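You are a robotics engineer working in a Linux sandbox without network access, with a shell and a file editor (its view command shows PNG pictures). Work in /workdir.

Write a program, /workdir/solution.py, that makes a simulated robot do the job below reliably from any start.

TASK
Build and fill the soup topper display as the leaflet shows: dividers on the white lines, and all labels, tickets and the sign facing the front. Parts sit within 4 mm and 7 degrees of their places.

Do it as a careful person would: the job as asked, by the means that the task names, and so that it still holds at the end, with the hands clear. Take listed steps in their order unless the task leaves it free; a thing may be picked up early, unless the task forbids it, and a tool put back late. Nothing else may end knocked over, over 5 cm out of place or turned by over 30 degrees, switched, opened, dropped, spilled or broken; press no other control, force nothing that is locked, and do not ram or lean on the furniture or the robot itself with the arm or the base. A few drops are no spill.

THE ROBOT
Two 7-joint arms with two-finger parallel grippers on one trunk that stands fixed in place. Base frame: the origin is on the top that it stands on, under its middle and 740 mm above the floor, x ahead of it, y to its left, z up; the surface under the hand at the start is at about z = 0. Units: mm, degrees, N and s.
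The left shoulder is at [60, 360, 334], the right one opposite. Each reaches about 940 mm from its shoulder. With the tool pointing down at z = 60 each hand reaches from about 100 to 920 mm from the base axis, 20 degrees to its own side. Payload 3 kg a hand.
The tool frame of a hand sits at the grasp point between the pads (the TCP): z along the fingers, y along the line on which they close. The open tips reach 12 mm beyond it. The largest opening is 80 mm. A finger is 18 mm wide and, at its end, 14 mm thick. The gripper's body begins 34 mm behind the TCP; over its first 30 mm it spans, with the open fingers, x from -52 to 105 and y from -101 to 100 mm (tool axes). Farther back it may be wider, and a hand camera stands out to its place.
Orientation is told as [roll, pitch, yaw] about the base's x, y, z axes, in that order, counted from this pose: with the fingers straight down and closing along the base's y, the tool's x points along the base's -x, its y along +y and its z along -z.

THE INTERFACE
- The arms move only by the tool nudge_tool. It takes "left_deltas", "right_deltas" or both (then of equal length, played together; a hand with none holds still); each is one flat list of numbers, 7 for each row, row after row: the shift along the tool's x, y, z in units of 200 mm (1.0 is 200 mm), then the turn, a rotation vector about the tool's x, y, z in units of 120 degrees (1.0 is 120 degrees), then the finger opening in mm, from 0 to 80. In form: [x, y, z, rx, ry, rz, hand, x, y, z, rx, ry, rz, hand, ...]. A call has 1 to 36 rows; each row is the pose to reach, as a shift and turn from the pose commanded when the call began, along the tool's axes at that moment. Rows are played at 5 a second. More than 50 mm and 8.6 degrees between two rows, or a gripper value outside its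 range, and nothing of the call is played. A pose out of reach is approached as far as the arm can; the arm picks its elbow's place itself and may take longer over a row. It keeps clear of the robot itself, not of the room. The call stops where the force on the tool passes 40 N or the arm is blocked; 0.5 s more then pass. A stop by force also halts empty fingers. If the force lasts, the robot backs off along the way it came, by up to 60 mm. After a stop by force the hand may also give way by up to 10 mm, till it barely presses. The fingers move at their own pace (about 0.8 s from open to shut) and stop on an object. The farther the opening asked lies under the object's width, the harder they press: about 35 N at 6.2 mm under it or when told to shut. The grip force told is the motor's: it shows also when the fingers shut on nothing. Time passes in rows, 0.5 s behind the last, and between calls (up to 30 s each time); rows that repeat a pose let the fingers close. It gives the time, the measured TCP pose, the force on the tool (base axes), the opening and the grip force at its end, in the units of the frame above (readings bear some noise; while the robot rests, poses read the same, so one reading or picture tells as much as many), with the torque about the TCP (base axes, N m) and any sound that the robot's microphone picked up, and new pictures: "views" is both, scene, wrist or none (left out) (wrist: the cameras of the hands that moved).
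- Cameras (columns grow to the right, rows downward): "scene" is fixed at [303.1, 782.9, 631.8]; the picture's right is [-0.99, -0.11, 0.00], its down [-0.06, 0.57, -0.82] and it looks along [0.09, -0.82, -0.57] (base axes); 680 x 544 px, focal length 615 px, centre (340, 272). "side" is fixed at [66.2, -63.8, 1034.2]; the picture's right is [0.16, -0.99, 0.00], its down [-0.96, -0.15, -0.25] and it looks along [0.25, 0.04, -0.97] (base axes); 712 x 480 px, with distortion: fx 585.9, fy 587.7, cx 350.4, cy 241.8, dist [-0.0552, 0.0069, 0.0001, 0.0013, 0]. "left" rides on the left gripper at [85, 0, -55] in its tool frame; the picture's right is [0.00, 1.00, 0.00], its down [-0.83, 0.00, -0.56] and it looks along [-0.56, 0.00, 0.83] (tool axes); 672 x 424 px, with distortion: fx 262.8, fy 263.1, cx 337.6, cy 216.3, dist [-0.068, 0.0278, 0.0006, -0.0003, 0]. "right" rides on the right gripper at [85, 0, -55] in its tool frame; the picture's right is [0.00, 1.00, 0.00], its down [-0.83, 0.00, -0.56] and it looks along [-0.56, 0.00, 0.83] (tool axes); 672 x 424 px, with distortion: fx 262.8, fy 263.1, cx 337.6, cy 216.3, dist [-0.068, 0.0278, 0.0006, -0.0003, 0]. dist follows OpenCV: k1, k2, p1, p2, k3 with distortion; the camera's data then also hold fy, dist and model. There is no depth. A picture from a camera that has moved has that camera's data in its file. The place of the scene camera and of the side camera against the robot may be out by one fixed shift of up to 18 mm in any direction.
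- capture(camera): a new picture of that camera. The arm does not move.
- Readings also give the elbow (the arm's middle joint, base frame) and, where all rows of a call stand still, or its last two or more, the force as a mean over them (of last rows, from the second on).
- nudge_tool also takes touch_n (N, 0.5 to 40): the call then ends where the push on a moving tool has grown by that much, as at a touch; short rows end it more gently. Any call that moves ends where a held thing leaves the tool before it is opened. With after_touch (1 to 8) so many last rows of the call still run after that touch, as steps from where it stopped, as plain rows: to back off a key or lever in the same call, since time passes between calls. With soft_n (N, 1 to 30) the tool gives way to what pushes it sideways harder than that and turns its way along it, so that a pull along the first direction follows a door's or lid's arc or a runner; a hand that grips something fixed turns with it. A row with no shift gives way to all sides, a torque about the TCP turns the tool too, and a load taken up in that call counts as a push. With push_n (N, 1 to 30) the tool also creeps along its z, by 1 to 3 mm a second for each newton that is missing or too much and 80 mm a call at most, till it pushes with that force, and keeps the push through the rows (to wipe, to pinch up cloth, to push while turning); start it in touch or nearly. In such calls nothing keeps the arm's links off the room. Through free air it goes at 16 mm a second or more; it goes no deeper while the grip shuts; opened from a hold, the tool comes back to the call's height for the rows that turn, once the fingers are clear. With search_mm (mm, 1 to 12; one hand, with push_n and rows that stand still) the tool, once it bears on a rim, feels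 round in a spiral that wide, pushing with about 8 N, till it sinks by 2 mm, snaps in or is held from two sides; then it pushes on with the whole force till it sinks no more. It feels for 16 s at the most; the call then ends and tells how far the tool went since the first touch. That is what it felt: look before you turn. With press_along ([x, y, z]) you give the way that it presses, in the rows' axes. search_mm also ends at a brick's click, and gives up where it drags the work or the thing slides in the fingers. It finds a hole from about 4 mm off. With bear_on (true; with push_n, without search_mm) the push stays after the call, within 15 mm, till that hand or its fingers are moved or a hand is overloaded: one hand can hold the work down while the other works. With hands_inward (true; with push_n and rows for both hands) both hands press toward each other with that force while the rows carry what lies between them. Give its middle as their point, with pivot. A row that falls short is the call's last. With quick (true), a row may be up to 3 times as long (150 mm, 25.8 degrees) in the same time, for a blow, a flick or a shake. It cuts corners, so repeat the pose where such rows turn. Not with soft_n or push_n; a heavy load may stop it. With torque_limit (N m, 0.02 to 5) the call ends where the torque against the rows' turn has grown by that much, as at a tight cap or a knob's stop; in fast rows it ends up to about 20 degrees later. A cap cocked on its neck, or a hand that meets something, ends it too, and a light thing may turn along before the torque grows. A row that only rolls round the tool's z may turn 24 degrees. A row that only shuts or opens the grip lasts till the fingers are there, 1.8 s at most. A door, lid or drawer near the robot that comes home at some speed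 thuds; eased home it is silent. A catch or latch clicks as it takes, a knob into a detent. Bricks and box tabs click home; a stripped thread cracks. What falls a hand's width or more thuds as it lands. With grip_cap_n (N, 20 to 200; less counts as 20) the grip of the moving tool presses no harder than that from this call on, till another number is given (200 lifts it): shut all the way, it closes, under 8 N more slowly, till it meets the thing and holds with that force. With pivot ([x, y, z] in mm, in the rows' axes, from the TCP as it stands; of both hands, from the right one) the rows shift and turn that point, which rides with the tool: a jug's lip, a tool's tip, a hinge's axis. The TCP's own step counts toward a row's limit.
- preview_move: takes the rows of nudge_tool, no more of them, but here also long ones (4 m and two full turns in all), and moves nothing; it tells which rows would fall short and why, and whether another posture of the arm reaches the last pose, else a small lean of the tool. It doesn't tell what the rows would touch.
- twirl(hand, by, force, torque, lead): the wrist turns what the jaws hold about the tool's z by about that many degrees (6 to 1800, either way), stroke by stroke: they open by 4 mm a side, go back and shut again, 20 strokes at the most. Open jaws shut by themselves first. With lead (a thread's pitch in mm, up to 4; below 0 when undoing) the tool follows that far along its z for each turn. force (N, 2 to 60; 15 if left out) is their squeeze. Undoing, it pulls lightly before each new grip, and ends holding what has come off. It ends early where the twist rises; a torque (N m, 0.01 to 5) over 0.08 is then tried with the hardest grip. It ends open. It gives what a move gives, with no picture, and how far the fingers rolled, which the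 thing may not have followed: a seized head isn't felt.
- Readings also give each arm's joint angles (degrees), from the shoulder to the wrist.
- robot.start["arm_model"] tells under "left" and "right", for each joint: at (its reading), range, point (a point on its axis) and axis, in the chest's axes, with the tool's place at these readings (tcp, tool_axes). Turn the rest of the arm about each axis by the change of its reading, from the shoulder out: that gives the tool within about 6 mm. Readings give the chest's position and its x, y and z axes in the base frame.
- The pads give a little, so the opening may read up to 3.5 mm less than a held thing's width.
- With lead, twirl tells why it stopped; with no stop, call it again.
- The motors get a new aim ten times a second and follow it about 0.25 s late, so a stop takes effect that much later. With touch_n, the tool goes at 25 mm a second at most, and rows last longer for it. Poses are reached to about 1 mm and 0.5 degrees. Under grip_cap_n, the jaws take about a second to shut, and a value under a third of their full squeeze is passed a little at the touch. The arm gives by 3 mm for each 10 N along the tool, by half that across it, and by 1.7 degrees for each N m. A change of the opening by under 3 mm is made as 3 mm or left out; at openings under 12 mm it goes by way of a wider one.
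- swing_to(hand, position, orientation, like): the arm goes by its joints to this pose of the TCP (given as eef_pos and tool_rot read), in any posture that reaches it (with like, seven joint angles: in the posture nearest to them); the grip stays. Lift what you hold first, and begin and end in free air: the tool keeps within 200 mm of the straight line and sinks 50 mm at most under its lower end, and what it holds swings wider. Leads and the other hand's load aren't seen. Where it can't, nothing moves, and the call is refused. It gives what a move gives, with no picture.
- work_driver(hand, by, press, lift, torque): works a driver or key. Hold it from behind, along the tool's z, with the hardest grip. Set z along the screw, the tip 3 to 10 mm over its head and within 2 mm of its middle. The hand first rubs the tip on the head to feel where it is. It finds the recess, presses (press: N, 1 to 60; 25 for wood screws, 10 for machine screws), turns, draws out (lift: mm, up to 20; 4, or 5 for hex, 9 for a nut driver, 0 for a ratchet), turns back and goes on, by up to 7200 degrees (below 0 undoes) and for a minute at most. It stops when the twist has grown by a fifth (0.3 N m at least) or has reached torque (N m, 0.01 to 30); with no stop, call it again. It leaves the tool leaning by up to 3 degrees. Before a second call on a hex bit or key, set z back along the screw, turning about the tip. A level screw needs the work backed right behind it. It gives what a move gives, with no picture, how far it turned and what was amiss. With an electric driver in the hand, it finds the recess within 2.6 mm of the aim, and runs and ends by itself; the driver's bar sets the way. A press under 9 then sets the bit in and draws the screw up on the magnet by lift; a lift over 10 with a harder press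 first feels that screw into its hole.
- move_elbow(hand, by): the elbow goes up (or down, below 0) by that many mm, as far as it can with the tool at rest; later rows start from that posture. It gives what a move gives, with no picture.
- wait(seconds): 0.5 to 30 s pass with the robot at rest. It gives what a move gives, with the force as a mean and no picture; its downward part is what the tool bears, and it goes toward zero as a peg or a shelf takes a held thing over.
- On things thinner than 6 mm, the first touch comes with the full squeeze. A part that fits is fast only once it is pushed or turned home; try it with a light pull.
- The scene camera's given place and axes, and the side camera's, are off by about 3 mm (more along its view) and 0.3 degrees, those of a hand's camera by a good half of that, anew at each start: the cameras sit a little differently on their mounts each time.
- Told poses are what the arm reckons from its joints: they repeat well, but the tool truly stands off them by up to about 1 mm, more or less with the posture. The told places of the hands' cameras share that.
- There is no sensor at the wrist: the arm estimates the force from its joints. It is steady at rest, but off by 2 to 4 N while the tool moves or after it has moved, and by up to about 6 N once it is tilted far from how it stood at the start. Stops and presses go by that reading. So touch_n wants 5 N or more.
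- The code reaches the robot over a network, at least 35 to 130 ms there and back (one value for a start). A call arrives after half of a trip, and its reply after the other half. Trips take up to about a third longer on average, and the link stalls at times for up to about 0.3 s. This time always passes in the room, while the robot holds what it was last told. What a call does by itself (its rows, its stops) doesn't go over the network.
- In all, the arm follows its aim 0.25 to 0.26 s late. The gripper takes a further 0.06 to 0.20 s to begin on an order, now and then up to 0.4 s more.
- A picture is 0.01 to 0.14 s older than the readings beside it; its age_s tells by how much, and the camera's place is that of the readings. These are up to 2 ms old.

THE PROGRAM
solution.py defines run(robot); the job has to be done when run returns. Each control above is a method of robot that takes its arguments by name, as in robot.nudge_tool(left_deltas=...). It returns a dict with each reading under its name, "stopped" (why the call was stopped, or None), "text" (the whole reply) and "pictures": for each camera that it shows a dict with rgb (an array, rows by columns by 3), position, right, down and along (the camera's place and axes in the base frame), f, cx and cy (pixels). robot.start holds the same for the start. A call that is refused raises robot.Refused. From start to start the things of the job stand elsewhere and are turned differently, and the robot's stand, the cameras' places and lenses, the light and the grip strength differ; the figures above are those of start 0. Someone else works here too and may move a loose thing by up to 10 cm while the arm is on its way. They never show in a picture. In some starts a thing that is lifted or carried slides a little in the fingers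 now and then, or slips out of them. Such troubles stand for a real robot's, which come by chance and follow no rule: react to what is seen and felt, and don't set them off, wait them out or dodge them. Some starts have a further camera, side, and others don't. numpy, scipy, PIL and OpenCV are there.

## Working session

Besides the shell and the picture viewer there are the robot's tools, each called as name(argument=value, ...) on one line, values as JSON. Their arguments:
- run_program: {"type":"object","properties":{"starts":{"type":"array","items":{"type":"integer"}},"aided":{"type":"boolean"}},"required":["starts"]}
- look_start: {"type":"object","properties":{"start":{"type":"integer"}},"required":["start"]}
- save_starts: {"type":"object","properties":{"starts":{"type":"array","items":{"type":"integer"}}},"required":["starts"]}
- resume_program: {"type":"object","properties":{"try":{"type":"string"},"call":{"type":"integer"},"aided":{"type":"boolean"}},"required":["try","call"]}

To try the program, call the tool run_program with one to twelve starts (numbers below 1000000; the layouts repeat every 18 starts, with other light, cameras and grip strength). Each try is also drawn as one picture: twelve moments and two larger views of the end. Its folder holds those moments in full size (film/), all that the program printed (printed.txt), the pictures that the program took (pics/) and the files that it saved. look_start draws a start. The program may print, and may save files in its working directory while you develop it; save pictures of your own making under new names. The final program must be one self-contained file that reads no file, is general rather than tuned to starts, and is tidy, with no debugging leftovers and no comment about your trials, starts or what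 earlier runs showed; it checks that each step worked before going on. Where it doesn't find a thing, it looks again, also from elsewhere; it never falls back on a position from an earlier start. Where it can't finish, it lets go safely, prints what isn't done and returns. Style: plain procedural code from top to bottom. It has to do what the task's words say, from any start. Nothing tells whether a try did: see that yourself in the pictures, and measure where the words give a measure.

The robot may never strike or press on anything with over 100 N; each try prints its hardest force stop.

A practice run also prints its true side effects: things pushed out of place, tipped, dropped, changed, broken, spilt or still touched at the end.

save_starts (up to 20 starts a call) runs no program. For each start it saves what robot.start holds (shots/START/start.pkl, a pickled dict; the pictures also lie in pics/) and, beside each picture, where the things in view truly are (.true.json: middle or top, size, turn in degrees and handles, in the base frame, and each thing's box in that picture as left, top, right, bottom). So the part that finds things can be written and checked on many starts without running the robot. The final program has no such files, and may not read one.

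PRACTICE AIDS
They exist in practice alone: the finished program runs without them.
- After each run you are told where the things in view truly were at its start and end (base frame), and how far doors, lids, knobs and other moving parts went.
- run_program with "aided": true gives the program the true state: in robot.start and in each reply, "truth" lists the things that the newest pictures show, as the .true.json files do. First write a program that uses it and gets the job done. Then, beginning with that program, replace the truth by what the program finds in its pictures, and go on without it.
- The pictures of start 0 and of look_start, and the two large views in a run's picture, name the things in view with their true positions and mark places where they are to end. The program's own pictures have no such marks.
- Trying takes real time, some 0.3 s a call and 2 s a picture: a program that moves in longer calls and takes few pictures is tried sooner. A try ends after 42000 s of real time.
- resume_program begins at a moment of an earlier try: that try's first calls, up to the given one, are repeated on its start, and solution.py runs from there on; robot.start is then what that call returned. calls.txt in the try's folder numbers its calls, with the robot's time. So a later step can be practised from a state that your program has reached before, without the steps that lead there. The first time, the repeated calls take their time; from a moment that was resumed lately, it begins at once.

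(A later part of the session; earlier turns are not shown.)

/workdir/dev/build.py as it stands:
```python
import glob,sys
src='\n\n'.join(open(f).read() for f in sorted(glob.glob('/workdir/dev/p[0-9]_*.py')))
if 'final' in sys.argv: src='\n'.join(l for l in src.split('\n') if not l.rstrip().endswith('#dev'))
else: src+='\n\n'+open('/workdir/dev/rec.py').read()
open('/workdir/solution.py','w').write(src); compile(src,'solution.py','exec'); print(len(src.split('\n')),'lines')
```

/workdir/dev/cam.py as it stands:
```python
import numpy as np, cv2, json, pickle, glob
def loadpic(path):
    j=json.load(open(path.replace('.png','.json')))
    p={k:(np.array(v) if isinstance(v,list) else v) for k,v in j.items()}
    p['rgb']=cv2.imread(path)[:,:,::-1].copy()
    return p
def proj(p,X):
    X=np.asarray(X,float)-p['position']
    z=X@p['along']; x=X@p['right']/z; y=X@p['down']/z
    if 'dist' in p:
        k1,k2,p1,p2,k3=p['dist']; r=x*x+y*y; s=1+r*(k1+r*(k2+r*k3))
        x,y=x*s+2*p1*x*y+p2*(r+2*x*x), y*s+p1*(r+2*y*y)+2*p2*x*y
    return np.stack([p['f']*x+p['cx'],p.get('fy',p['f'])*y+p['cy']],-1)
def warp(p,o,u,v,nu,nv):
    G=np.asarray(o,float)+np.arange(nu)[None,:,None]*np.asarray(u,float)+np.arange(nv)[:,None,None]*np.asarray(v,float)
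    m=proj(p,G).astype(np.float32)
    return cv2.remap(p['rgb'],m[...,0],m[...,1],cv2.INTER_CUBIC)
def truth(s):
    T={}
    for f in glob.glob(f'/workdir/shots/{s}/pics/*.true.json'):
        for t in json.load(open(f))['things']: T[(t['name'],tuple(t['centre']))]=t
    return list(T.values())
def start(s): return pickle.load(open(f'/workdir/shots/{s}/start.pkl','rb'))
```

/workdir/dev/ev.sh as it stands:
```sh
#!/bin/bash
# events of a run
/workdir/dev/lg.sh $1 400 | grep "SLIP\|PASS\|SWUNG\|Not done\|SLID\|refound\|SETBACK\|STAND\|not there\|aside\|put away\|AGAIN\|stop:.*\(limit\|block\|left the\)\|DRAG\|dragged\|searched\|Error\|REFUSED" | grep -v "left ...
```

```bash
cd /workdir && python3 dev/build.py && cat dev/p6_find.py
```

```text
2608 lines
# ---------------------------------------------------------------- finding the things

SURVEY = {"left": [(430, 280, 400, 0, 30, 0), (420, 190, 380, 0, 10, -90)],
          "right": [(430, -280, 400, 0, 30, 0), (420, -200, 380, 0, 15, 90), (490, -220, 355, 0, 10, 160)]}
SECOND_SURVEY = {"left": [(480, 200, 420, 0, 20, -140), (430, 120, 420, 0, 35, -30)],
                 "right": [(430, -120, 420, 0, 35, 30), (430, -300, 400, 0, 20, -70)]}
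ALL_ROUND = (0, 100, -100, 180, 50, -50, 140, -140)  # bearings to look from


def bench(cell):
    """Least and most x and y of the bench that the base stands on."""
    x, y = cell.bench_middle
    return (max(x + FRONT_EDGE, 0), x + BACK_WALL), (y + RIGHT_WALL, y + LEFT_EDGE)


def around(cell, point, reach):
    return [(max(low, middle - reach), min(high, middle + reach)) for middle, (low, high) in zip(point, bench(cell))]


def first_look(cell, stations):
    """Pictures from high above, taken before anything is known of the bench."""
    views = []
    for hand in SIDE:
        for station in stations[hand]:
            if move(cell, hand, [np.array(station, float)]):
                views.append(look(cell, hand))
        move(cell, hand, [np.array([450, 340 * SIDE[hand], 420, 0, 0, 0], float)])
        calibrate(cell, hand, [view for view in views if view.hand == hand])
    return views


def calibrate(cell, hand, views):
    """Find how the hand's camera truly sits, from where its pictures show the finger pads."""
    found = []
    for view in views:
        pads = new_thing("pads", Record(edges=pad_edges(view.opening), solids=[]))
        bare = Record(**{**vars(view), "fingers": [], "camera": view.told})
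        pose, support = fit(cell, [bare], pads, view.tool, (3, 3, 4, 0.01, 0.01, 0.3), view.told, (14, 7, 3, 2, 1.5))
        change = np.linalg.inv(view.told) @ view.tool @ np.linalg.inv(pose) @ view.told
        log("  pads", hand, np.round(vec(change), 2).tolist(), "%.2f" % support)  #dev
        if support > 0.4:
            found.append(np.r_[change[:3, 3], Rotation.from_matrix(change[:3, :3]).as_rotvec(degrees=True)])
    if found:
        cell.correction[hand] = frame(*np.median(found, 0).reshape(2, 3))
    for view in views:
        view.camera = view.told @ cell.correction[hand]


def best_fit(fits):
    return max(fits, key=lambda pair: pair[1])


def fit_base(cell, views, guess, spread=STANDING):
    pose, support = fit(cell, views, cell.base, guess, spread, reaches=(3, 2, 1.5))
    if support < 0.55:
        known, cell.base.pose = cell.base.pose, None
        rough = fit(cell, views, new_thing("plate", PLATE), guess, STANDING, reaches=(14, 9, 5, 3))[0]
        cell.base.pose = known
        return best_fit([(pose, support), fit(cell, views, cell.base, rough, spread, reaches=(3, 2, 1.5))])
    return pose, support


def fit_carrier(cell, views, carrier, guess):
    """Fit the base or the block from a guess, with what it carries taken along to there."""
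    known, last = carrier.pose, carrier.last_pose
    put(cell, carrier, guess)
    if carrier is cell.base:
        found = fit_base(cell, views, level(guess), (10, 10, 0.5, 0.1, 0.1, 5))
    else:
        found = fit(cell, views, carrier, level(guess), (10, 10, 0.3, 0.03, 0.03, 5))
    put(cell, carrier, last)
    carrier.pose = known
    return found


def fit_around(cell, views, carrier, guess):
    """As fit_carrier; but a push along a side leaves many edges in place, so a poor fit is tried beside it too."""
    pose, support = fit_carrier(cell, views, carrier, guess)
    if support < 0.78:
        beside = [pose @ frame(axis * shift) for axis in np.eye(3)[:2] for shift in (-24, -12, 12, 24)]
        best = best_fit(fit_carrier(cell, views, carrier, other) for other in beside)
        if best[1] > support + 0.08:
            return best
    return pose, support


def find_base(cell, views):
    plate, last = new_thing("plate", PLATE), cell.base.last_pose
    rough = search(cell, views, plate, ((120, 700), (-400, 400)), count=3)
    if rough is None or colour_match(cell, views, plate, rough)[0] < (0.6 if last is None else 0.3):
        return None
    turns = [rough @ frame(angles=(0, 0, turn)) for turn in (0, 90, 180, 270)]
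    if last is None:
        return level(best_fit(fit_base(cell, views, turn) for turn in turns)[0])
    guesses = last, min(turns, key=lambda turn: gap(turn, last)[1])
    return level(best_fit(fit_around(cell, views, cell.base, guess) for guess in guesses)[0])


def find_block(cell, views):
    rough = search(cell, views, cell.block, bench(cell), count=2)
    if rough is None or colour_match(cell, views, cell.block, rough)[0] < 0.6:
        return None
    pose = level(fit(cell, views, cell.block, rough, STANDING, reaches=(10, 6, 4, 2.5, 2))[0])
    ways = pose @ FLIPS[:2]
    if cell.block.last_pose is not None:
        return min(ways, key=lambda way: gap(way, cell.block.last_pose)[1])
    sign = new_thing("sign", SIGN)
    return max(ways, key=lambda way: colour_match(cell, views, sign, way @ STAND)[0])


def find_leaflet(cell, views):
    rough = search(cell, views, cell.leaflet, bench(cell), count=3)
    if rough is None or colour_match(cell, views, cell.leaflet, rough)[0] < 0.6:
        return None
    return level(fit(cell, views, cell.leaflet, rough, STANDING, reaches=(20, 14, 8, 4, 3))[0])


def find_furniture(cell, views):
    """Look in the pictures for the base, the leaflet and the block; True if none is lost any more."""
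    for thing, finder in ((cell.base, find_base), (cell.leaflet, find_leaflet), (cell.block, find_block)):
        if thing.pose is None:
            pose = finder(cell, views)
            if pose is None:
                return False
            put(cell, thing, pose)
            log("  found", thing.name, pose[:3, 3], yaw(pose))  #dev
        if cell.bench_middle is None:
            cell.bench_middle = cell.base.pose[:2, 3].copy()
    return True


def stock_block(cell, views):
    """Note the parts that stand in the block's holders; the tickets are told by their colours."""
    parts = [(new_thing("divider", DIVIDER), place) for place in RAILS] + [(new_thing("sign", SIGN), STAND)]
    tickets = [new_thing(colour + " ticket", kind) for colour, kind in TICKETS.items()]
    matches = [[colour_match(cell, views, ticket, cell.block.pose @ holder)[0] for holder in HOLDERS]
               for ticket in tickets]
    parts += [(tickets[i], HOLDERS[j]) for i, j in zip(*linear_sum_assignment(matches, maximize=True))]
    log("  tickets", np.round(matches, 2).tolist())  #dev
    for thing, place in parts:
        thing.on, thing.place = cell.block, place
        put(cell, thing, cell.block.pose @ place)
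        cell.things.append(thing)


def find_standing(cell, views, thing):
    """Look in the pictures for a product that stands somewhere on the bench."""
    pose = search(cell, views, thing, bench(cell), count=3)
    match, seen = (0, 0) if pose is None else colour_match(cell, views, thing, pose)
    if match > 0.65 and seen > 80:
        thing.views = list(views)
        put(cell, thing, level(fit(cell, views, thing, pose, STANDING, reaches=(3, 2, 2))[0]))
        log("  found", thing.name, pose[:3, 3], yaw(pose), "match %.2f" % match, int(seen), err(cell, thing, thing.pose))  #dev


def take_stock(cell):
    """Find everything at the start; False if the base, the leaflet or the block is not to be seen."""
    views = []
    for stations in (SURVEY, SECOND_SURVEY):
        views += first_look(cell, stations)
        if find_furniture(cell, views):
            if not any(thing.on is cell.block for thing in cell.things):
                stock_block(cell, views)
            for thing in cell.things:
                if thing.pose is None:
                    find_standing(cell, views, thing)
            if all(thing.pose is not None for thing in cell.things):
                break
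    return cell.block.pose is not None


def view_from(cell, target, bearing):
    """A close picture of a point by the working hand, which looks along the bearing; or None."""
    hand = cell.working
    for pitch, nearest in ((-12, 250), (10, 250), (35, 290)):
        turned = frame(angles=(0, pitch, bearing)) @ DOWN
        camera = turned @ cell.mount[hand]
        distance = max(nearest, (safe_height(cell) + camera[2, 3] - target[2]) / -camera[2, 2])
        tool = frame(target - apply(camera, (0, 0, distance))) @ turned
        if strain(cell, hand, tool) < np.inf and hand_room(cell, obstacles(cell), hand, tool, 80).min() > 10:
            with suppress(NoWay):
                travel(cell, hand, station_of(cell, hand, tool))
                return look(cell, hand)
    return None


def look_around(cell, target, bearings, count):
    """Pictures of a point from the first few bearings that can be reached, by either hand."""
    views = {}
    for hand in (cell.working, OTHER[cell.working]):
        for bearing in bearings:
            if len(views) < count and bearing not in views:
                take_over(cell, hand)
                view = view_from(cell, target, bearing)
                if view is not None:
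                    views[bearing] = view
    return list(views.values())


def survey(cell):
    """Pictures of the whole bench."""
    views = []
    for hand in SIDE:
        take_over(cell, hand)
        for station in SURVEY[hand] + SECOND_SURVEY[hand]:
            with suppress(NoWay):
                travel(cell, hand, station)
                views.append(look(cell, hand))
    return views


def sunk(cell, thing, pose):
    """How deep a thing at that pose would be in the bench or in other things."""
    cloud = apply(pose, thing.kind.cloud)
    depths = [box_distance(apply(np.linalg.inv(other.pose), cloud), other.kind.bounds).min()
              for other in others(cell, thing, cell.leaflet) if other.kind.colour]
    return max(0, -cloud[:, 2].min(), -min(depths, default=0))


def find_anyhow(cell, views, thing, region):
    """The pose, standing, lying or leaning, that explains the pictures best; or None."""
    kind, heart, scene, found = thing.kind, frame(thing.kind.heart), obstacles(cell, thing), []
    guesses = [pose for pose in [*map(seat_pose, fixed_seats(cell, thing)), thing.last_pose]
               if pose is not None and colour_match(cell, views, thing, pose)[0] > 0.4]
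    for rough in search_all_ways(cell, views, thing, region, guesses):
        guesses += flips_of(kind, rough)
    for guess in guesses:
        pose, support = fit(cell, views, thing, guess, (6, 6, 6, 8, 8, 8), guess @ heart, (8, 5, 3, 2, 1.5, 1.5))
        match, seen = colour_match(cell, views, thing, pose)
        score = support + match * min(1, seen / 300) - 4 * print_misfit(cell, views, thing, pose) + 0.02 * pose[2, 2]
        score -= 0.08 * max(0, sunk(cell, thing, pose) - 3) + 0.03 * max(0, load_room(scene, kind, pose) - 5)
        log("    might be", apply(pose, kind.middle), "up", pose[2, :3], "support %.2f match %.2f %d print %.3f sunk %d score %.2f" % (support, match, seen, print_misfit(cell, views, thing, pose), sunk(cell, thing, pose), score), err(cell, thing, pose))  #dev
        if score > 0.9 and support > 0.35:
            found.append(Record(pose=pose, cost=-score - 0.3 * np.log(match * seen + 1)))
    if found and kind in TICKETS.values():  # which end is up shows only in the lettering
        return min(flips_of(kind, best_first(found)[0].pose),
                   key=lambda way: print_misfit(cell, views, thing, way) - 2e-5 * way[2, 2])
    return best_first(found)[0].pose if found else None


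def find_nearby(cell, thing, target):
    """Look for a lost part or product from close by; True if it is found."""
    for _ in range(3):
        views = look_around(cell, np.r_[target[:2], thing.kind.size.max() / 3], ALL_ROUND, 4)
        if not views:
            return False
        for carrier in (cell.base, cell.block):
            if np.linalg.norm((carrier.pose[:3, 3] - target)[:2]) < 180:
                locate_carrier(cell, views, carrier)
        pose = find_anyhow(cell, views, thing, around(cell, target, 190))
        if pose is None:
            check_around(cell, views)
            return False
        target, looked_at = apply(pose, thing.kind.heart), target
        if np.linalg.norm((target - looked_at)[:2]) < 60:
            break
    if thing.kind is DIVIDER:  # it looks the same every way round
        pose = min(flips_of(DIVIDER, pose), key=lambda way: (not is_upright(way), sum(gap(way, thing.last_pose))))
    put(cell, thing, settled(thing.kind, pose))
    thing.views = views
    check_around(cell, views, thing)
    for carrier in (cell.base, cell.block):
        place = np.linalg.inv(carrier.pose) @ straightened(pose)
        if is_upright(pose) and place[2, 3] > 5 and (np.abs(place[:2, 3]) < carrier.kind.size[:2] / 2).all():
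            thing.on, thing.place = carrier, place
    log("  refound", thing.name, apply(pose, thing.kind.middle), "up", pose[2, :3], thing.on and thing.on.name, err(cell, thing, pose))  #dev
    return True


def places_to_look(cell, thing):
    """Where a lost thing may be: first where it was, then wherever its colour shows on the whole bench."""
    if thing.last_pose is not None:
        yield apply(thing.last_pose, thing.kind.heart)
    places = []
    for rough in search_all_ways(cell, survey(cell), thing, bench(cell), []):
        place = apply(rough, thing.kind.heart)
        if all(np.linalg.norm(place - other) > 80 for other in places):
            places.append(place)
            yield place


def find_lost(cell):
    """Find again whatever is lost."""
    lost = [thing for thing in cell.things if thing.pose is None]
    if lost:
        draw_up(cell)
    if any(not thing.kind.grips for thing in lost) and not find_furniture(cell, survey(cell)):
        raise Setback("the base or the block is not to be seen")
    for thing in lost:
        if thing.pose is None and not any(find_nearby(cell, thing, place) for place in places_to_look(cell, thing)):
            raise Setback("the " + thing.name + " is not to be seen")
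    if any(thing.pose is None for thing in cell.things):
        raise Setback("more things have moved")


def check_around(cell, views, *but):
    """Notice products on the bench that are no longer where they were; True if all are."""
    moved = []
    for thing in others(cell, *but):
        if is_product(thing) and thing.on is None and thing.hand is None:
            match, seen = colour_match(cell, views, thing, thing.pose)
            if match < 0.5 and seen > 300:
                log("  not there any more:", thing.name, thing.pose[:3, 3], round(match, 2), int(seen))  #dev
                moved.append(thing)
    for thing in moved:
        lose(thing)
    return not moved


def fit_in_seat(cell, views, thing):
    """Fit a thing that stands on the base or the block; it may be off along its slot, and lean across it."""
    guess, spread = thing.on.pose @ thing.place, (0.7, 1.5, 0.7, 0.5, 3, 1.5)
    if thing.kind is DIVIDER:
        spread = (10, 0.7, 0.7, 2.5, 1, 0.7)
    elif is_product(thing):
        spread = (4, 3, 0.7, 0.7, 0.7, 10)
    found = [fit(cell, views, thing, guess, spread, guess, (8, 5, 3, 2, 1.5))]
    if found[0][1] < 0.75:
        axes = [np.linspace(-2.5, 2.5, 15) * size if size > 1 else [0] for size in spread]
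        found += [fit(cell, views, thing, guess, spread, guess, (3, 2, 1.5), start)
                  for view in views for start in best_shifts(cell, view, thing, guess, axes)]
    if found[0][1] < 0.85 and thing.kind is DIVIDER:  # one end may rest on a tooth
        for tilted in guess @ frame((0, 0, 8.2), [(0, 9.2, 0), (0, -9.2, 0)]):
            found.append(fit(cell, views, thing, tilted, (4, 1.5, 1.5, 2.5, 2, 1.5), tilted, (8, 5, 3, 2, 1.5)))
    return max(found, key=lambda pair: pair[1] - 0.005 * sum(gap(pair[0], guess)))


def locate_carrier(cell, views, carrier):
    """Measure the base or the block, which may have been pushed; gives its pose."""
    pose, support = fit_around(cell, views, carrier, carrier.pose)
    log("   ", carrier.name, pose[:3, 3], round(yaw(pose), 2), "support", "%.2f swell %.2f" % (support, fit.swell))  #dev
    if support < 0.52:
        carrier.pose = None
        raise Setback("the " + carrier.name + " is not where it was")
    put(cell, carrier, pose)
    return pose


def locate(cell, views, thing):
    """Measure a thing from close by. If it has a carrier, that has been measured in the same pictures."""
    if thing.on is not None:
        pose, support = fit_in_seat(cell, views, thing)
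        if not is_upright(pose):
            thing.on, thing.place = None, None
    elif is_upright(thing.pose) and is_product(thing):
        if colour_match(cell, views, thing, thing.pose)[0] < 0.5:
            thing.views = []
        thing.views = thing.views[-8:] + views
        images = votes(cell, thing.views, thing, apply(thing.pose, thing.kind.middle))
        guess = best_turn(thing.views, images, thing.kind, level(thing.pose))[1]
        pose, support = fit(cell, views, thing, guess, (25, 25, 0.05, 0.03, 0.03, 20))
    elif colour_match(cell, views, thing, thing.pose)[1] < 150:  # it shows too little of its colour to be measured
        return
    else:
        anchor = frame(apply(thing.pose, thing.kind.heart))
        pose, support = fit(cell, views, thing, thing.pose, (3, 3, 0.5, 1, 1, 3), anchor)
        pose = settled(thing.kind, pose)
    if thing.kind is BOTTLE:
        pose = turned_to_label(cell, views if thing.on else thing.views or views, thing, pose)
    match, seen = colour_match(cell, views, thing, pose)
    log("   ", thing.name, pose[:3, 3], yaw(pose), "support %.2f match %.2f %d" % (support, match, seen), err(cell, thing, pose))  #dev
    if support < 0.4 or (is_product(thing) and match < 0.4 and seen > 300):
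        lose(thing)
        raise Setback("the " + thing.name + " is not where it was")
    put(cell, thing, pose)


def look_at(cell, hand, thing):
    """Take a picture from where the hand is, and measure a thing in it; False if something else has moved."""
    view = look(cell, hand)
    unchanged = check_around(cell, [view], thing)
    if thing.on is not None:
        locate_carrier(cell, [view], thing.on)
    locate(cell, [view], thing)
    return unchanged


def missing_edges(cell, views, thing):
    """How many of the edge points that a thing should show are not where they are expected."""
    support = fit(cell, views, thing, thing.pose, (0.3,) * 6, thing.pose, (1.5, 1.5))[1]
    return (1 - support) * sum(len(outline(cell, view, thing, thing.pose)) for view in views)


def inspect(cell):
    """Measure all that stands on the base, from its front right and its front left."""
    views = look_around(cell, apply(cell.base.pose, (0, 0, 45)), (40, -40, 20, -20, 65, -65), 2)
    poses = [locate_carrier(cell, [view], cell.base) for view in views]
    check_around(cell, views)
    for view, pose in zip(views, poses):
        view.camera = cell.base.pose @ np.linalg.inv(pose) @ view.camera
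    for thing in others(cell):
        if views and thing.on is cell.base and (thing.kind is BOTTLE or missing_edges(cell, views, thing) > 12):
            locate(cell, views, thing)


def likeliest_slide(cell, views, thing):
    """The shift and turn of a held thing between the fingers that explains the pictures best; None if next to none.

    The edges that run from finger to finger tell most, and a slide is most likely straight down."""
    moves = grid(np.arange(-8, 9), [0], np.arange(-10, 19), [0], np.arange(-14, 15), [0])
    still, up = (np.abs(moves) <= 1).all(1), views[0].tool[2, :3]
    down = np.maximum(-moves[:, :3] @ up, 0)
    aside = np.linalg.norm(moves[:, :3] + np.outer(down, up), axis=1)
    scores = -(0.22 + 0.012 * down + 0.12 * aside + 0.03 * np.abs(moves[:, 4])) * ~still
    for view in views:
        edges = outline(cell, view, thing, view.tool @ thing.in_tool)
        ends = np.abs(edges[:, 3:6] @ thing.in_tool[1, :3]) > 0.7
        if ends.any():
            places = apply(thing.in_tool, edges[ends, :3])[:, ::2]
            weights = np.full(len(edges), 1.5 / max(1, np.sum(~ends)))
            weights[ends] = 1 / (cdist(places, places) < 3).sum(1)
            scores += edge_scores(view, edges, view.tool @ thing.in_tool, view.tool, moves) @ weights / len(views)
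    best = np.argmax(scores)
    log("    held", thing.name, len(views), err(cell, thing, view.tool @ thing.in_tool), *[] if still[best] else ["SLID", moves[best, ::2]])  #dev
    return None if still[best] else frame(moves[best, :3], moves[best, 3:])


def locate_load(cell, view, thing):
    """Measure how a thing sits in the fingers; gives by how many degrees it has tilted in them.

    If it seems to have slid, a second picture shows it against another background."""
    if thing.kind is BOTTLE:
        pose = view.tool @ thing.in_tool
        fitted = fit(cell, [view], thing, pose, (0.5, 0.5, 0.5, 0.3, 0.3, 0.01), pose, (4, 3, 2, 1.5))[0]
        change = np.linalg.inv(pose) @ turned_to_label(cell, [view], thing, fitted)
        thing.in_tool = thing.in_tool @ frame(angles=(0, 0, heading(change)))
    hand, slide = thing.hand, likeliest_slide(cell, [view], thing)
    here = tool_now(cell, hand)
    for aside in (18, -18) if slide is not None else ():
        there = raised(here @ frame((0, aside, 0)), 10)
        scene, opening, load = surroundings(cell, hand)
        if room_at(cell, scene, hand, station_of(cell, hand, there), opening, load) > 5:
            go(cell, hand, there, step=10)
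            slide = likeliest_slide(cell, [view, look(cell, hand)], thing)
            go(cell, hand, here, step=10)
            break
    slide = np.eye(4) if slide is None else slide
    thing.in_tool = slide @ thing.in_tool
    put(cell, thing, tool_now(cell, hand) @ thing.in_tool)
    return gap(slide, np.eye(4))[1]
```

run_program(starts=[75,85], aided=true)

```text
start 75: the program ran to its end; ended at 927 s after 592 calls; force stops 0; side effects: none; picture: runs/034_start75/film.png
truly, at the start (base frame, mm): lane divider middle [286.0, 307.0, 29.0], turned -97.0 degrees; lane divider middle [281.0, 265.0, 29.0], turned -97.0 degrees; lane divider middle [277.0, 224.0, 29.0], turned -97.0 degrees; lane divider middle [272.0, 182.0, 29.0], turned -97.0 degrees; header sign middle [379.0, 233.0, 83.0], turned -97.0 degrees; herb salt carton middle [201.0, 103.0, 31.0], turned -92.0 degrees; herb salt carton middle [276.0, -152.0, 31.0], turned -47.0 degrees; green price ticket middle [182.0, 256.0, 30.0], turned -97.0 degrees; crouton carton middle [244.0, -11.0, 46.0], turned -135.0 degrees; crouton carton middle [578.0, -325.0, 46.0], turned -1.0 degrees; yellow price ticket middle [189.0, 318.0, 30.0], turned -97.0 degrees; chili oil bottle middle [470.0, -189.0, 53.0], turned -67.0 degrees; chili oil bottle middle [408.0, -356.0, 53.0], turned 51.0 degrees; red price ticket middle [174.0, 193.0, 30.0], turned -97.0 degrees; leaflet middle [652.0, 128.0, 133.0], turned -89.0 degrees; display base middle [418.0, 8.0, 20.0], turned -90.0 degrees
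truly, at the end (base frame, mm): lane divider middle [418.0, -63.0, 31.0], turned -90.0 degrees; lane divider middle [418.0, -28.0, 31.0], turned -90.0 degrees; lane divider middle [418.0, 32.0, 31.0], turned -90.0 degrees; lane divider middle [417.0, 80.0, 31.0], turned -90.0 degrees; header sign middle [493.0, 8.0, 85.0], turned -90.0 degrees; herb salt carton middle [439.0, -45.0, 43.0], turned -90.0 degrees; herb salt carton middle [397.0, -46.0, 43.0], turned -90.0 degrees; green price ticket middle [339.0, -45.0, 32.0], turned -90.0 degrees; crouton carton middle [439.0, 3.0, 58.0], turned -90.0 degrees; crouton carton middle [396.0, 2.0, 58.0], turned -90.0 degrees; yellow price ticket middle [339.0, 2.0, 32.0], turned -90.0 degrees; chili oil bottle middle [439.0, 56.0, 65.0], turned -89.0 degrees; chili oil bottle middle [397.0, 57.0, 65.0], turned -88.0 degrees; red price ticket middle [338.0, 56.0, 32.0], turned -90.0 degrees; drying board middle [298.0, 800.0, 20.0], turned -90.0 degrees; cover plate middle [243.0, 840.0, 15.0], turned -90.0 degrees

start 85: the program ran to its end; ended at 816 s after 510 calls; force stops 0; side effects: none; picture: runs/034_start85/film.png
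truly, at the start (base frame, mm): lane divider middle [315.0, 336.0, 29.0], turned -81.0 degrees; lane divider middle [321.0, 294.0, 29.0], turned -81.0 degrees; lane divider middle [327.0, 253.0, 29.0], turned -81.0 degrees; lane divider middle [334.0, 211.0, 29.0], turned -81.0 degrees; header sign middle [424.0, 289.0, 83.0], turned -81.0 degrees; herb salt carton middle [167.0, -133.0, 31.0], turned -88.0 degrees; herb salt carton middle [336.0, -330.0, 31.0], turned 93.0 degrees; green price ticket middle [227.0, 259.0, 30.0], turned -81.0 degrees; crouton carton middle [247.0, -138.0, 46.0], turned 22.0 degrees; crouton carton middle [553.0, -286.0, 46.0], turned -26.0 degrees; yellow price ticket middle [218.0, 321.0, 30.0], turned -81.0 degrees; chili oil bottle middle [291.0, -217.0, 53.0], turned 58.0 degrees; chili oil bottle middle [374.0, -218.0, 53.0], turned 111.0 degrees; red price ticket middle [237.0, 196.0, 30.0], turned -81.0 degrees; leaflet middle [612.0, 20.0, 133.0], turned -95.0 degrees; parts block middle [324.0, 274.0, 18.0], turned -81.0 degrees
truly, at the end (base frame, mm): lane divider middle [367.0, -63.0, 31.0], turned -90.0 degrees; lane divider middle [367.0, -28.0, 31.0], turned -90.0 degrees; lane divider middle [367.0, 32.0, 31.0], turned -90.0 degrees; lane divider middle [368.0, 80.0, 31.0], turned -90.0 degrees; header sign middle [445.0, 8.0, 85.0], turned -90.0 degrees; herb salt carton middle [347.0, -46.0, 43.0], turned -90.0 degrees; green price ticket middle [289.0, -46.0, 32.0], turned -90.0 degrees; crouton carton middle [390.0, 3.0, 58.0], turned -90.0 degrees; crouton carton middle [346.0, 1.0, 58.0], turned -90.0 degrees; yellow price ticket middle [290.0, 2.0, 32.0], turned -90.0 degrees; chili oil bottle middle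 [347.0, 56.0, 65.0], turned -90.0 degrees; chili oil bottle middle [390.0, 55.0, 65.0], turned -91.0 degrees; red price ticket middle [289.0, 56.0, 32.0], turned -90.0 degrees
```

```bash
cd /workdir && dev/ev.sh 034_start75; echo; dev/ev.sh 034_start85; ls runs/033_start75; ls runs/033_start75/pics | wc -l; ls runs/033_start75/pics | head -12; head -c 1500 runs/033_start75/calls.txt; cat runs/033_start75/pics/$(ls runs/033_start75/pics | grep json | sed -n 20p); cat dev/off.py; cat dev/mont.py dev/tile.py
```

```text
[120] SLIDE right [276.1,223.9,25,0,0,-6.8] [361.9,224.9,25,0,0,-18.8]
[136] aside: crouton carton [243.5,-11.4,0]
[185] searched: [-0.6,-0.7,1.1] [-0.4,0.2,1.3]
[234] stop: stopped (right hand): the held thing left the tool; the commanded pose is now the measured one
[234] SLIP red ticket [255.4,217.9,40] 0
[250] refound red ticket [256.5,215.4,29.6] up [-0.1,0,1] block ERR [-0.5,-0.6,-0.4] 0 tilt 7.2/7
[278] SLIDE right [360.7,224.7,25,0,0,-18.9] [276.1,223.5,25,0,0,-7.2]
[317] aside: crouton carton [179.7,-63.8,0]
[459] stop 18 (right hand): the held thing left the tool; the commanded pose is now the measured one
[459] SLIP chili bottle [400.5,-88.3,123] 0
[492] refound chili bottle [469.1,-153.6,19.9] up [0,1,0] None ERR [-0.9,0.4,-0.1] -90 tilt 90.3/90
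[492] STAND UP chili bottle
[529] refound chili bottle [430.3,-214.2,51.7] up [0,0,1] None ERR [-0.7,-0.2,-1.3] -1.5 tilt 0.2/0

[56] held divider 1 ERR [1.8,-0.5,-0.6] 0 tilt 0.2/0 SLID [-1,-1,-3]
[121] SLIDE right [329.9,251.4,25,0,0,8.8] [364.2,222.5,25,0,0,20.8]
[225] SLIDE right [363.3,224.7,25,0,0,20.7] [329.5,253.7,25,0,0,8.7]
[332] stop 12 (right hand): the held thing left the tool; the commanded pose is now the measured one
[332] SLIP crouton carton [427,-108.9,124] 44.5
[348] refound crouton carton [426,-110.1,47.9] up [0,-0.8,0.6] None ERR [0,-0.1,0.9] -0.1 tilt 52.6/53
[348] STAND UP crouton carton
[360] held crouton carton 1 ERR [-0.5,0.2,2.7] 0.2 tilt 0.2/0 SLID [-7,5,1]
[362] held crouton carton 2 ERR [-0.9,0,2.1] 0.1 tilt 0.1/0 SLID [-7,5,1]
[388] refound crouton carton [481.2,-313.7,46.8] up [0,0,1] None ERR [0.2,0.3,0.8] -0.8 tilt 0/0
calls.txt
film
film.png
pics
printed.txt
solution.py
340
000_left.json
000_left.png
000_right.json
000_right.png
000_scene.json
000_scene.png
000_side.json
000_side.png
002_left.json
002_left.png
005_left.json
005_left.png
1 2.0 s nudge_tool
2 2.1 s capture
3 5.5 s nudge_tool
4 5.6 s capture
5 9.0 s nudge_tool
6 11.1 s nudge_tool
7 11.2 s capture
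8 14.6 s nudge_tool
9 14.7 s capture
10 17.5 s nudge_tool
11 17.6 s capture
12 22.2 s nudge_tool
13 23.5 s nudge_tool
14 32.9 s preview_move
15 35.9 s nudge_tool
16 36.0 s preview_move
17 36.2 s preview_move
18 41.0 s nudge_tool
19 41.0 s capture
20 42.5 s nudge_tool
21 44.5 s nudge_tool
22 45.9 s nudge_tool
23 47.5 s nudge_tool
24 47.8 s preview_move
25 51.8 s nudge_tool
26 51.9 s capture
27 53.6 s nudge_tool
28 53.6 s capture
29 55.0 s nudge_tool
30 59.6 s nudge_tool
31 61.6 s nudge_tool
32 61.7 s capture
33 63.6 s nudge_tool
34 65.8 s nudge_tool
35 65.9 s capture
36 67.8 s swing_to
37 67.9 s preview_move
38 70.9 s nudge_tool
39 71.0 s capture
40 71.1 s preview_move
41 74.7 s nudge_tool
42 74.8 s capture
43 75.6 s preview_move
44 75.7 s preview_move
45 78.1 s nudge_tool
46 78.2 s capture
47 79.6 s nudge_tool
48 81.6 s nudge_tool
49 83.2 s nudge_tool
50 84.6 s nudge_tool
51 85.8 s swing_to
52 86.1 s preview_move
53 90.7 s nudge_tool
54 90.8 s capture
55 92.1 s nudge_tool
56 96.7 s nudge_tool
57 98.4 s nudge_tool
58 98.5 s capture
59 100.1 s nudge_tool
60 102.1 s nudge_tool
61 102.2 s capture
62 102.5 s preview_move
63 104.9 s nudge_tool
64 105.0 s capture
65 105.1 s preview_move
66 108.7 s nudge_tool
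67 108.8 s capture
68 109.7 s preview_move
69 109.8 s preview_move
70 112.2 s nudge_tool
71 112.3 s capture
72 113.7 s nudge_tool
73 115.9 s nudge_tool
7{"position": [333.8, 31.5, 163.3], "right": [0.0054, 1.0, -0.002], "down": [0.8297, -0.0034, 0.5582], "along": [0.5582, -0.0046, -0.8297], "f": 262.8, "cx": 337.6, "cy": 216.3, "fy": 263.1, "dist": [-0.068, 0.0278, 0.0006, -0.0003, 0], "model": "radial", "age_s": 0.123}import sys,time; sys.path.insert(0,'/workdir/dev')
import glob as _g
for _f in sorted(_g.glob('/workdir/dev/p[0-9]_*.py')): exec(compile(open(_f).read(),_f,'exec'))
from load import load
from cam import truth
def mkcell(start):
    cell=SimpleNamespace(readings=start,grey={},correction={h:np.eye(4) for h in SIDE},mount={},opening={'left':80,'right':80},shoulder={'left':np.array([60,360,334.]),'right':np.array([60,-360,334.])})
    for h in SIDE: cell.mount[h]=np.linalg.inv(tool_now(cell,h))@told_camera(start['pictures'][h])
    cell.base,cell.block,cell.leaflet=new_thing('base',BASE),new_thing('block',BLOCK),new_thing('leaflet',LEAFLET)
    cell.things=[cell.base,cell.block,cell.leaflet,new_thing('mast',MAST,np.eye(4))]+[new_thing('foot',ARM_FOOT,frame((60,y,0))) for y in (360,-360)]
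    return cell
def views_of(cell,R):
    V=[]
    for n,kw,r in R:
        if n=='capture': V.append(make_view(cell,kw['camera'],r['pictures'][kw['camera']])); V[-1].truth=r.get('truth')
        elif isinstance(r,dict) and 'left_eef_pos' in r: cell.readings=r
    return V
def yaw(p): return float(np.degrees(np.arctan2(p[1,0],p[0,0])))
def draw(cell,v,things=None,z=2,allc=False):
    im=cv2.resize(np.clip((v.rgb*v.gain)[...,::-1]*125,0,255).astype(np.uint8),None,fx=z,fy=z,interpolation=cv2.INTER_CUBIC)
    for t in things or others(cell):
        P=t.kind.cloud if t.kind.colour is None else outline(cell,v,t,t.pose)[:,:3]
        for a in project(v,apply(t.pose,P)):
            if abs(a).max()<2000: cv2.circle(im,tuple(np.int32(((a+.5)*z-.5)*16)),12,(255,255,0),-1,cv2.LINE_AA,4)
    return im[::-1,::-1]
def log(*a):
    if VERB: print(*[np.round(x,1).tolist() if isinstance(x,(np.ndarray,float)) else x for x in a])
VERB=False
_src=open('/workdir/dev/rec.py').read(); exec(_src[_src.index('def vec'):_src.index('def _snap')])
KINDS={'base':BASE,'block':BLOCK,'leaflet':LEAFLET,'mast':MAST,'arm foot':ARM_FOOT,'divider':DIVIDER,'sign':SIGN,**PRODUCTS,**{c+' ticket':k for c,k in TICKETS.items()}}
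def snaps(run,which=None):
    """yields (call number, function, cell, view, thing) as they stood when the function was called"""
    R=load(run); n=0; start=R[0][2]; rd=start; pic={}; tr=None; shots={}
    for name,kw,r in R[1:]:
        if name.startswith('snap:'):
            if which and name[5:]!=which: continue
            cell=new_cell(SimpleNamespace(start=start,truth=tr)); cell.readings=rd
            cell.correction,cell.grey,cell.bench_middle=kw['correction'],kw['grey'],kw['bench']
            cell.things=[new_thing(t[0],KINDS[t[0]],t[1]) for t in kw['things']]
            for th,t in zip(cell.things,kw['things']):
                th.on=None if t[2] is None else cell.things[t[2]]; th.place,th.hand,th.in_tool,th.grip=t[3:7]; th.grip=Record(**th.grip) if isinstance(th.grip,dict) else th.grip
                for q,v in t[7].items(): setattr(th,q,v)
            cell.base,cell.block,cell.leaflet=cell.things[:3]; cell.args=kw['args']
            cell.views=[]
            for m,camera in kw.get('views',[]):
                cell.readings=shots[m][1]; cell.views.append(make_view(cell,*list(shots[m][0].items())[0])); cell.views[-1].camera=camera
            cell.readings=rd
            yield n,name[5:],cell,make_view(cell,kw['hand'],pic[kw['hand']]),cell.things[kw['thing']]
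        elif isinstance(r,dict):
            n+=1; tr=r.get('truth') or tr
            if name=='capture': pic.update(r['pictures']); shots[n]=(r['pictures'],rd)
            elif 'left_eef_pos' in r: rd=r
def crop(im,view,pts,z=2,m=40):
    H,W=im.shape[:2]; p=(project(view,pts)+.5)*z; p=np.c_[W-p[:,0],H-p[:,1]]
    a=np.clip(np.int32(p.min(0)-m),0,None); b=np.int32(p.max(0)+m); return im[a[1]:b[1],a[0]:b[0]]
def sheet(name,ims,cols):
    H=max(i.shape[0] for i in ims);W=max(i.shape[1] for i in ims)
    o=np.zeros(((len(ims)+cols-1)//cols*H,cols*W,3),np.uint8)
    for k,i in enumerate(ims): o[k//cols*H:k//cols*H+i.shape[0],k%cols*W:k%cols*W+i.shape[1]]=i
    cv2.imwrite('/workdir/view/'+name+'.png',o)
import pickle, numpy as np, cv2, sys
def load(s): return pickle.load(open(f'/workdir/shots/{s}/start.pkl','rb'))
if __name__=='__main__':
    for k in range(3):
        tiles=[]
        for s in range(6*k,6*k+6):
            d=load(s); im=d['pictures']['scene']['rgb'][:,:,::-1].copy()
            im=cv2.resize(im,(640,500)); cv2.putText(im,str(s),(10,30),0,1,(0,255,255),2); tiles.append(im)
        cv2.imwrite(f'/workdir/view/scene{k}.png',np.vstack([np.hstack(tiles[:3]),np.hstack(tiles[3:])]))
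    for s in range(18):
        d=load(s)
        print(s,{c:(p['rgb'].shape[:2],np.round(p['position']).tolist(),p['f']) for c,p in d['pictures'].items()}, d['chest position'], d['arm_model']['left']['point'][0], d['arm_model']['right']['point'][0], d['left_tool_rot'])
import sys, cv2, numpy as np
# usage: tile.py out cols scale rot files...
out,cols,sc,rot=sys.argv[1],int(sys.argv[2]),float(sys.argv[3]),int(sys.argv[4])
ims=[]
for f in sys.argv[5:]:
    im=cv2.imread(f)
    if rot: im=im[::-1,::-1].copy()
    im=cv2.resize(im,None,fx=sc,fy=sc,interpolation=cv2.INTER_CUBIC if sc>1 else cv2.INTER_AREA)
    cv2.putText(im,'/'.join(f.split('/')[-3::2]),(5,15),0,0.5,(0,255,255),1); ims.append(im)
H=max(i.shape[0] for i in ims);W=max(i.shape[1] for i in ims)
rows=(len(ims)+cols-1)//cols
o=np.zeros((rows*H,cols*W,3),np.uint8)
for k,i in enumerate(ims): o[k//cols*H:k//cols*H+i.shape[0],k%cols*W:k%cols*W+i.shape[1]]=i
cv2.imwrite('/workdir/view/'+out+'.png',o)
```

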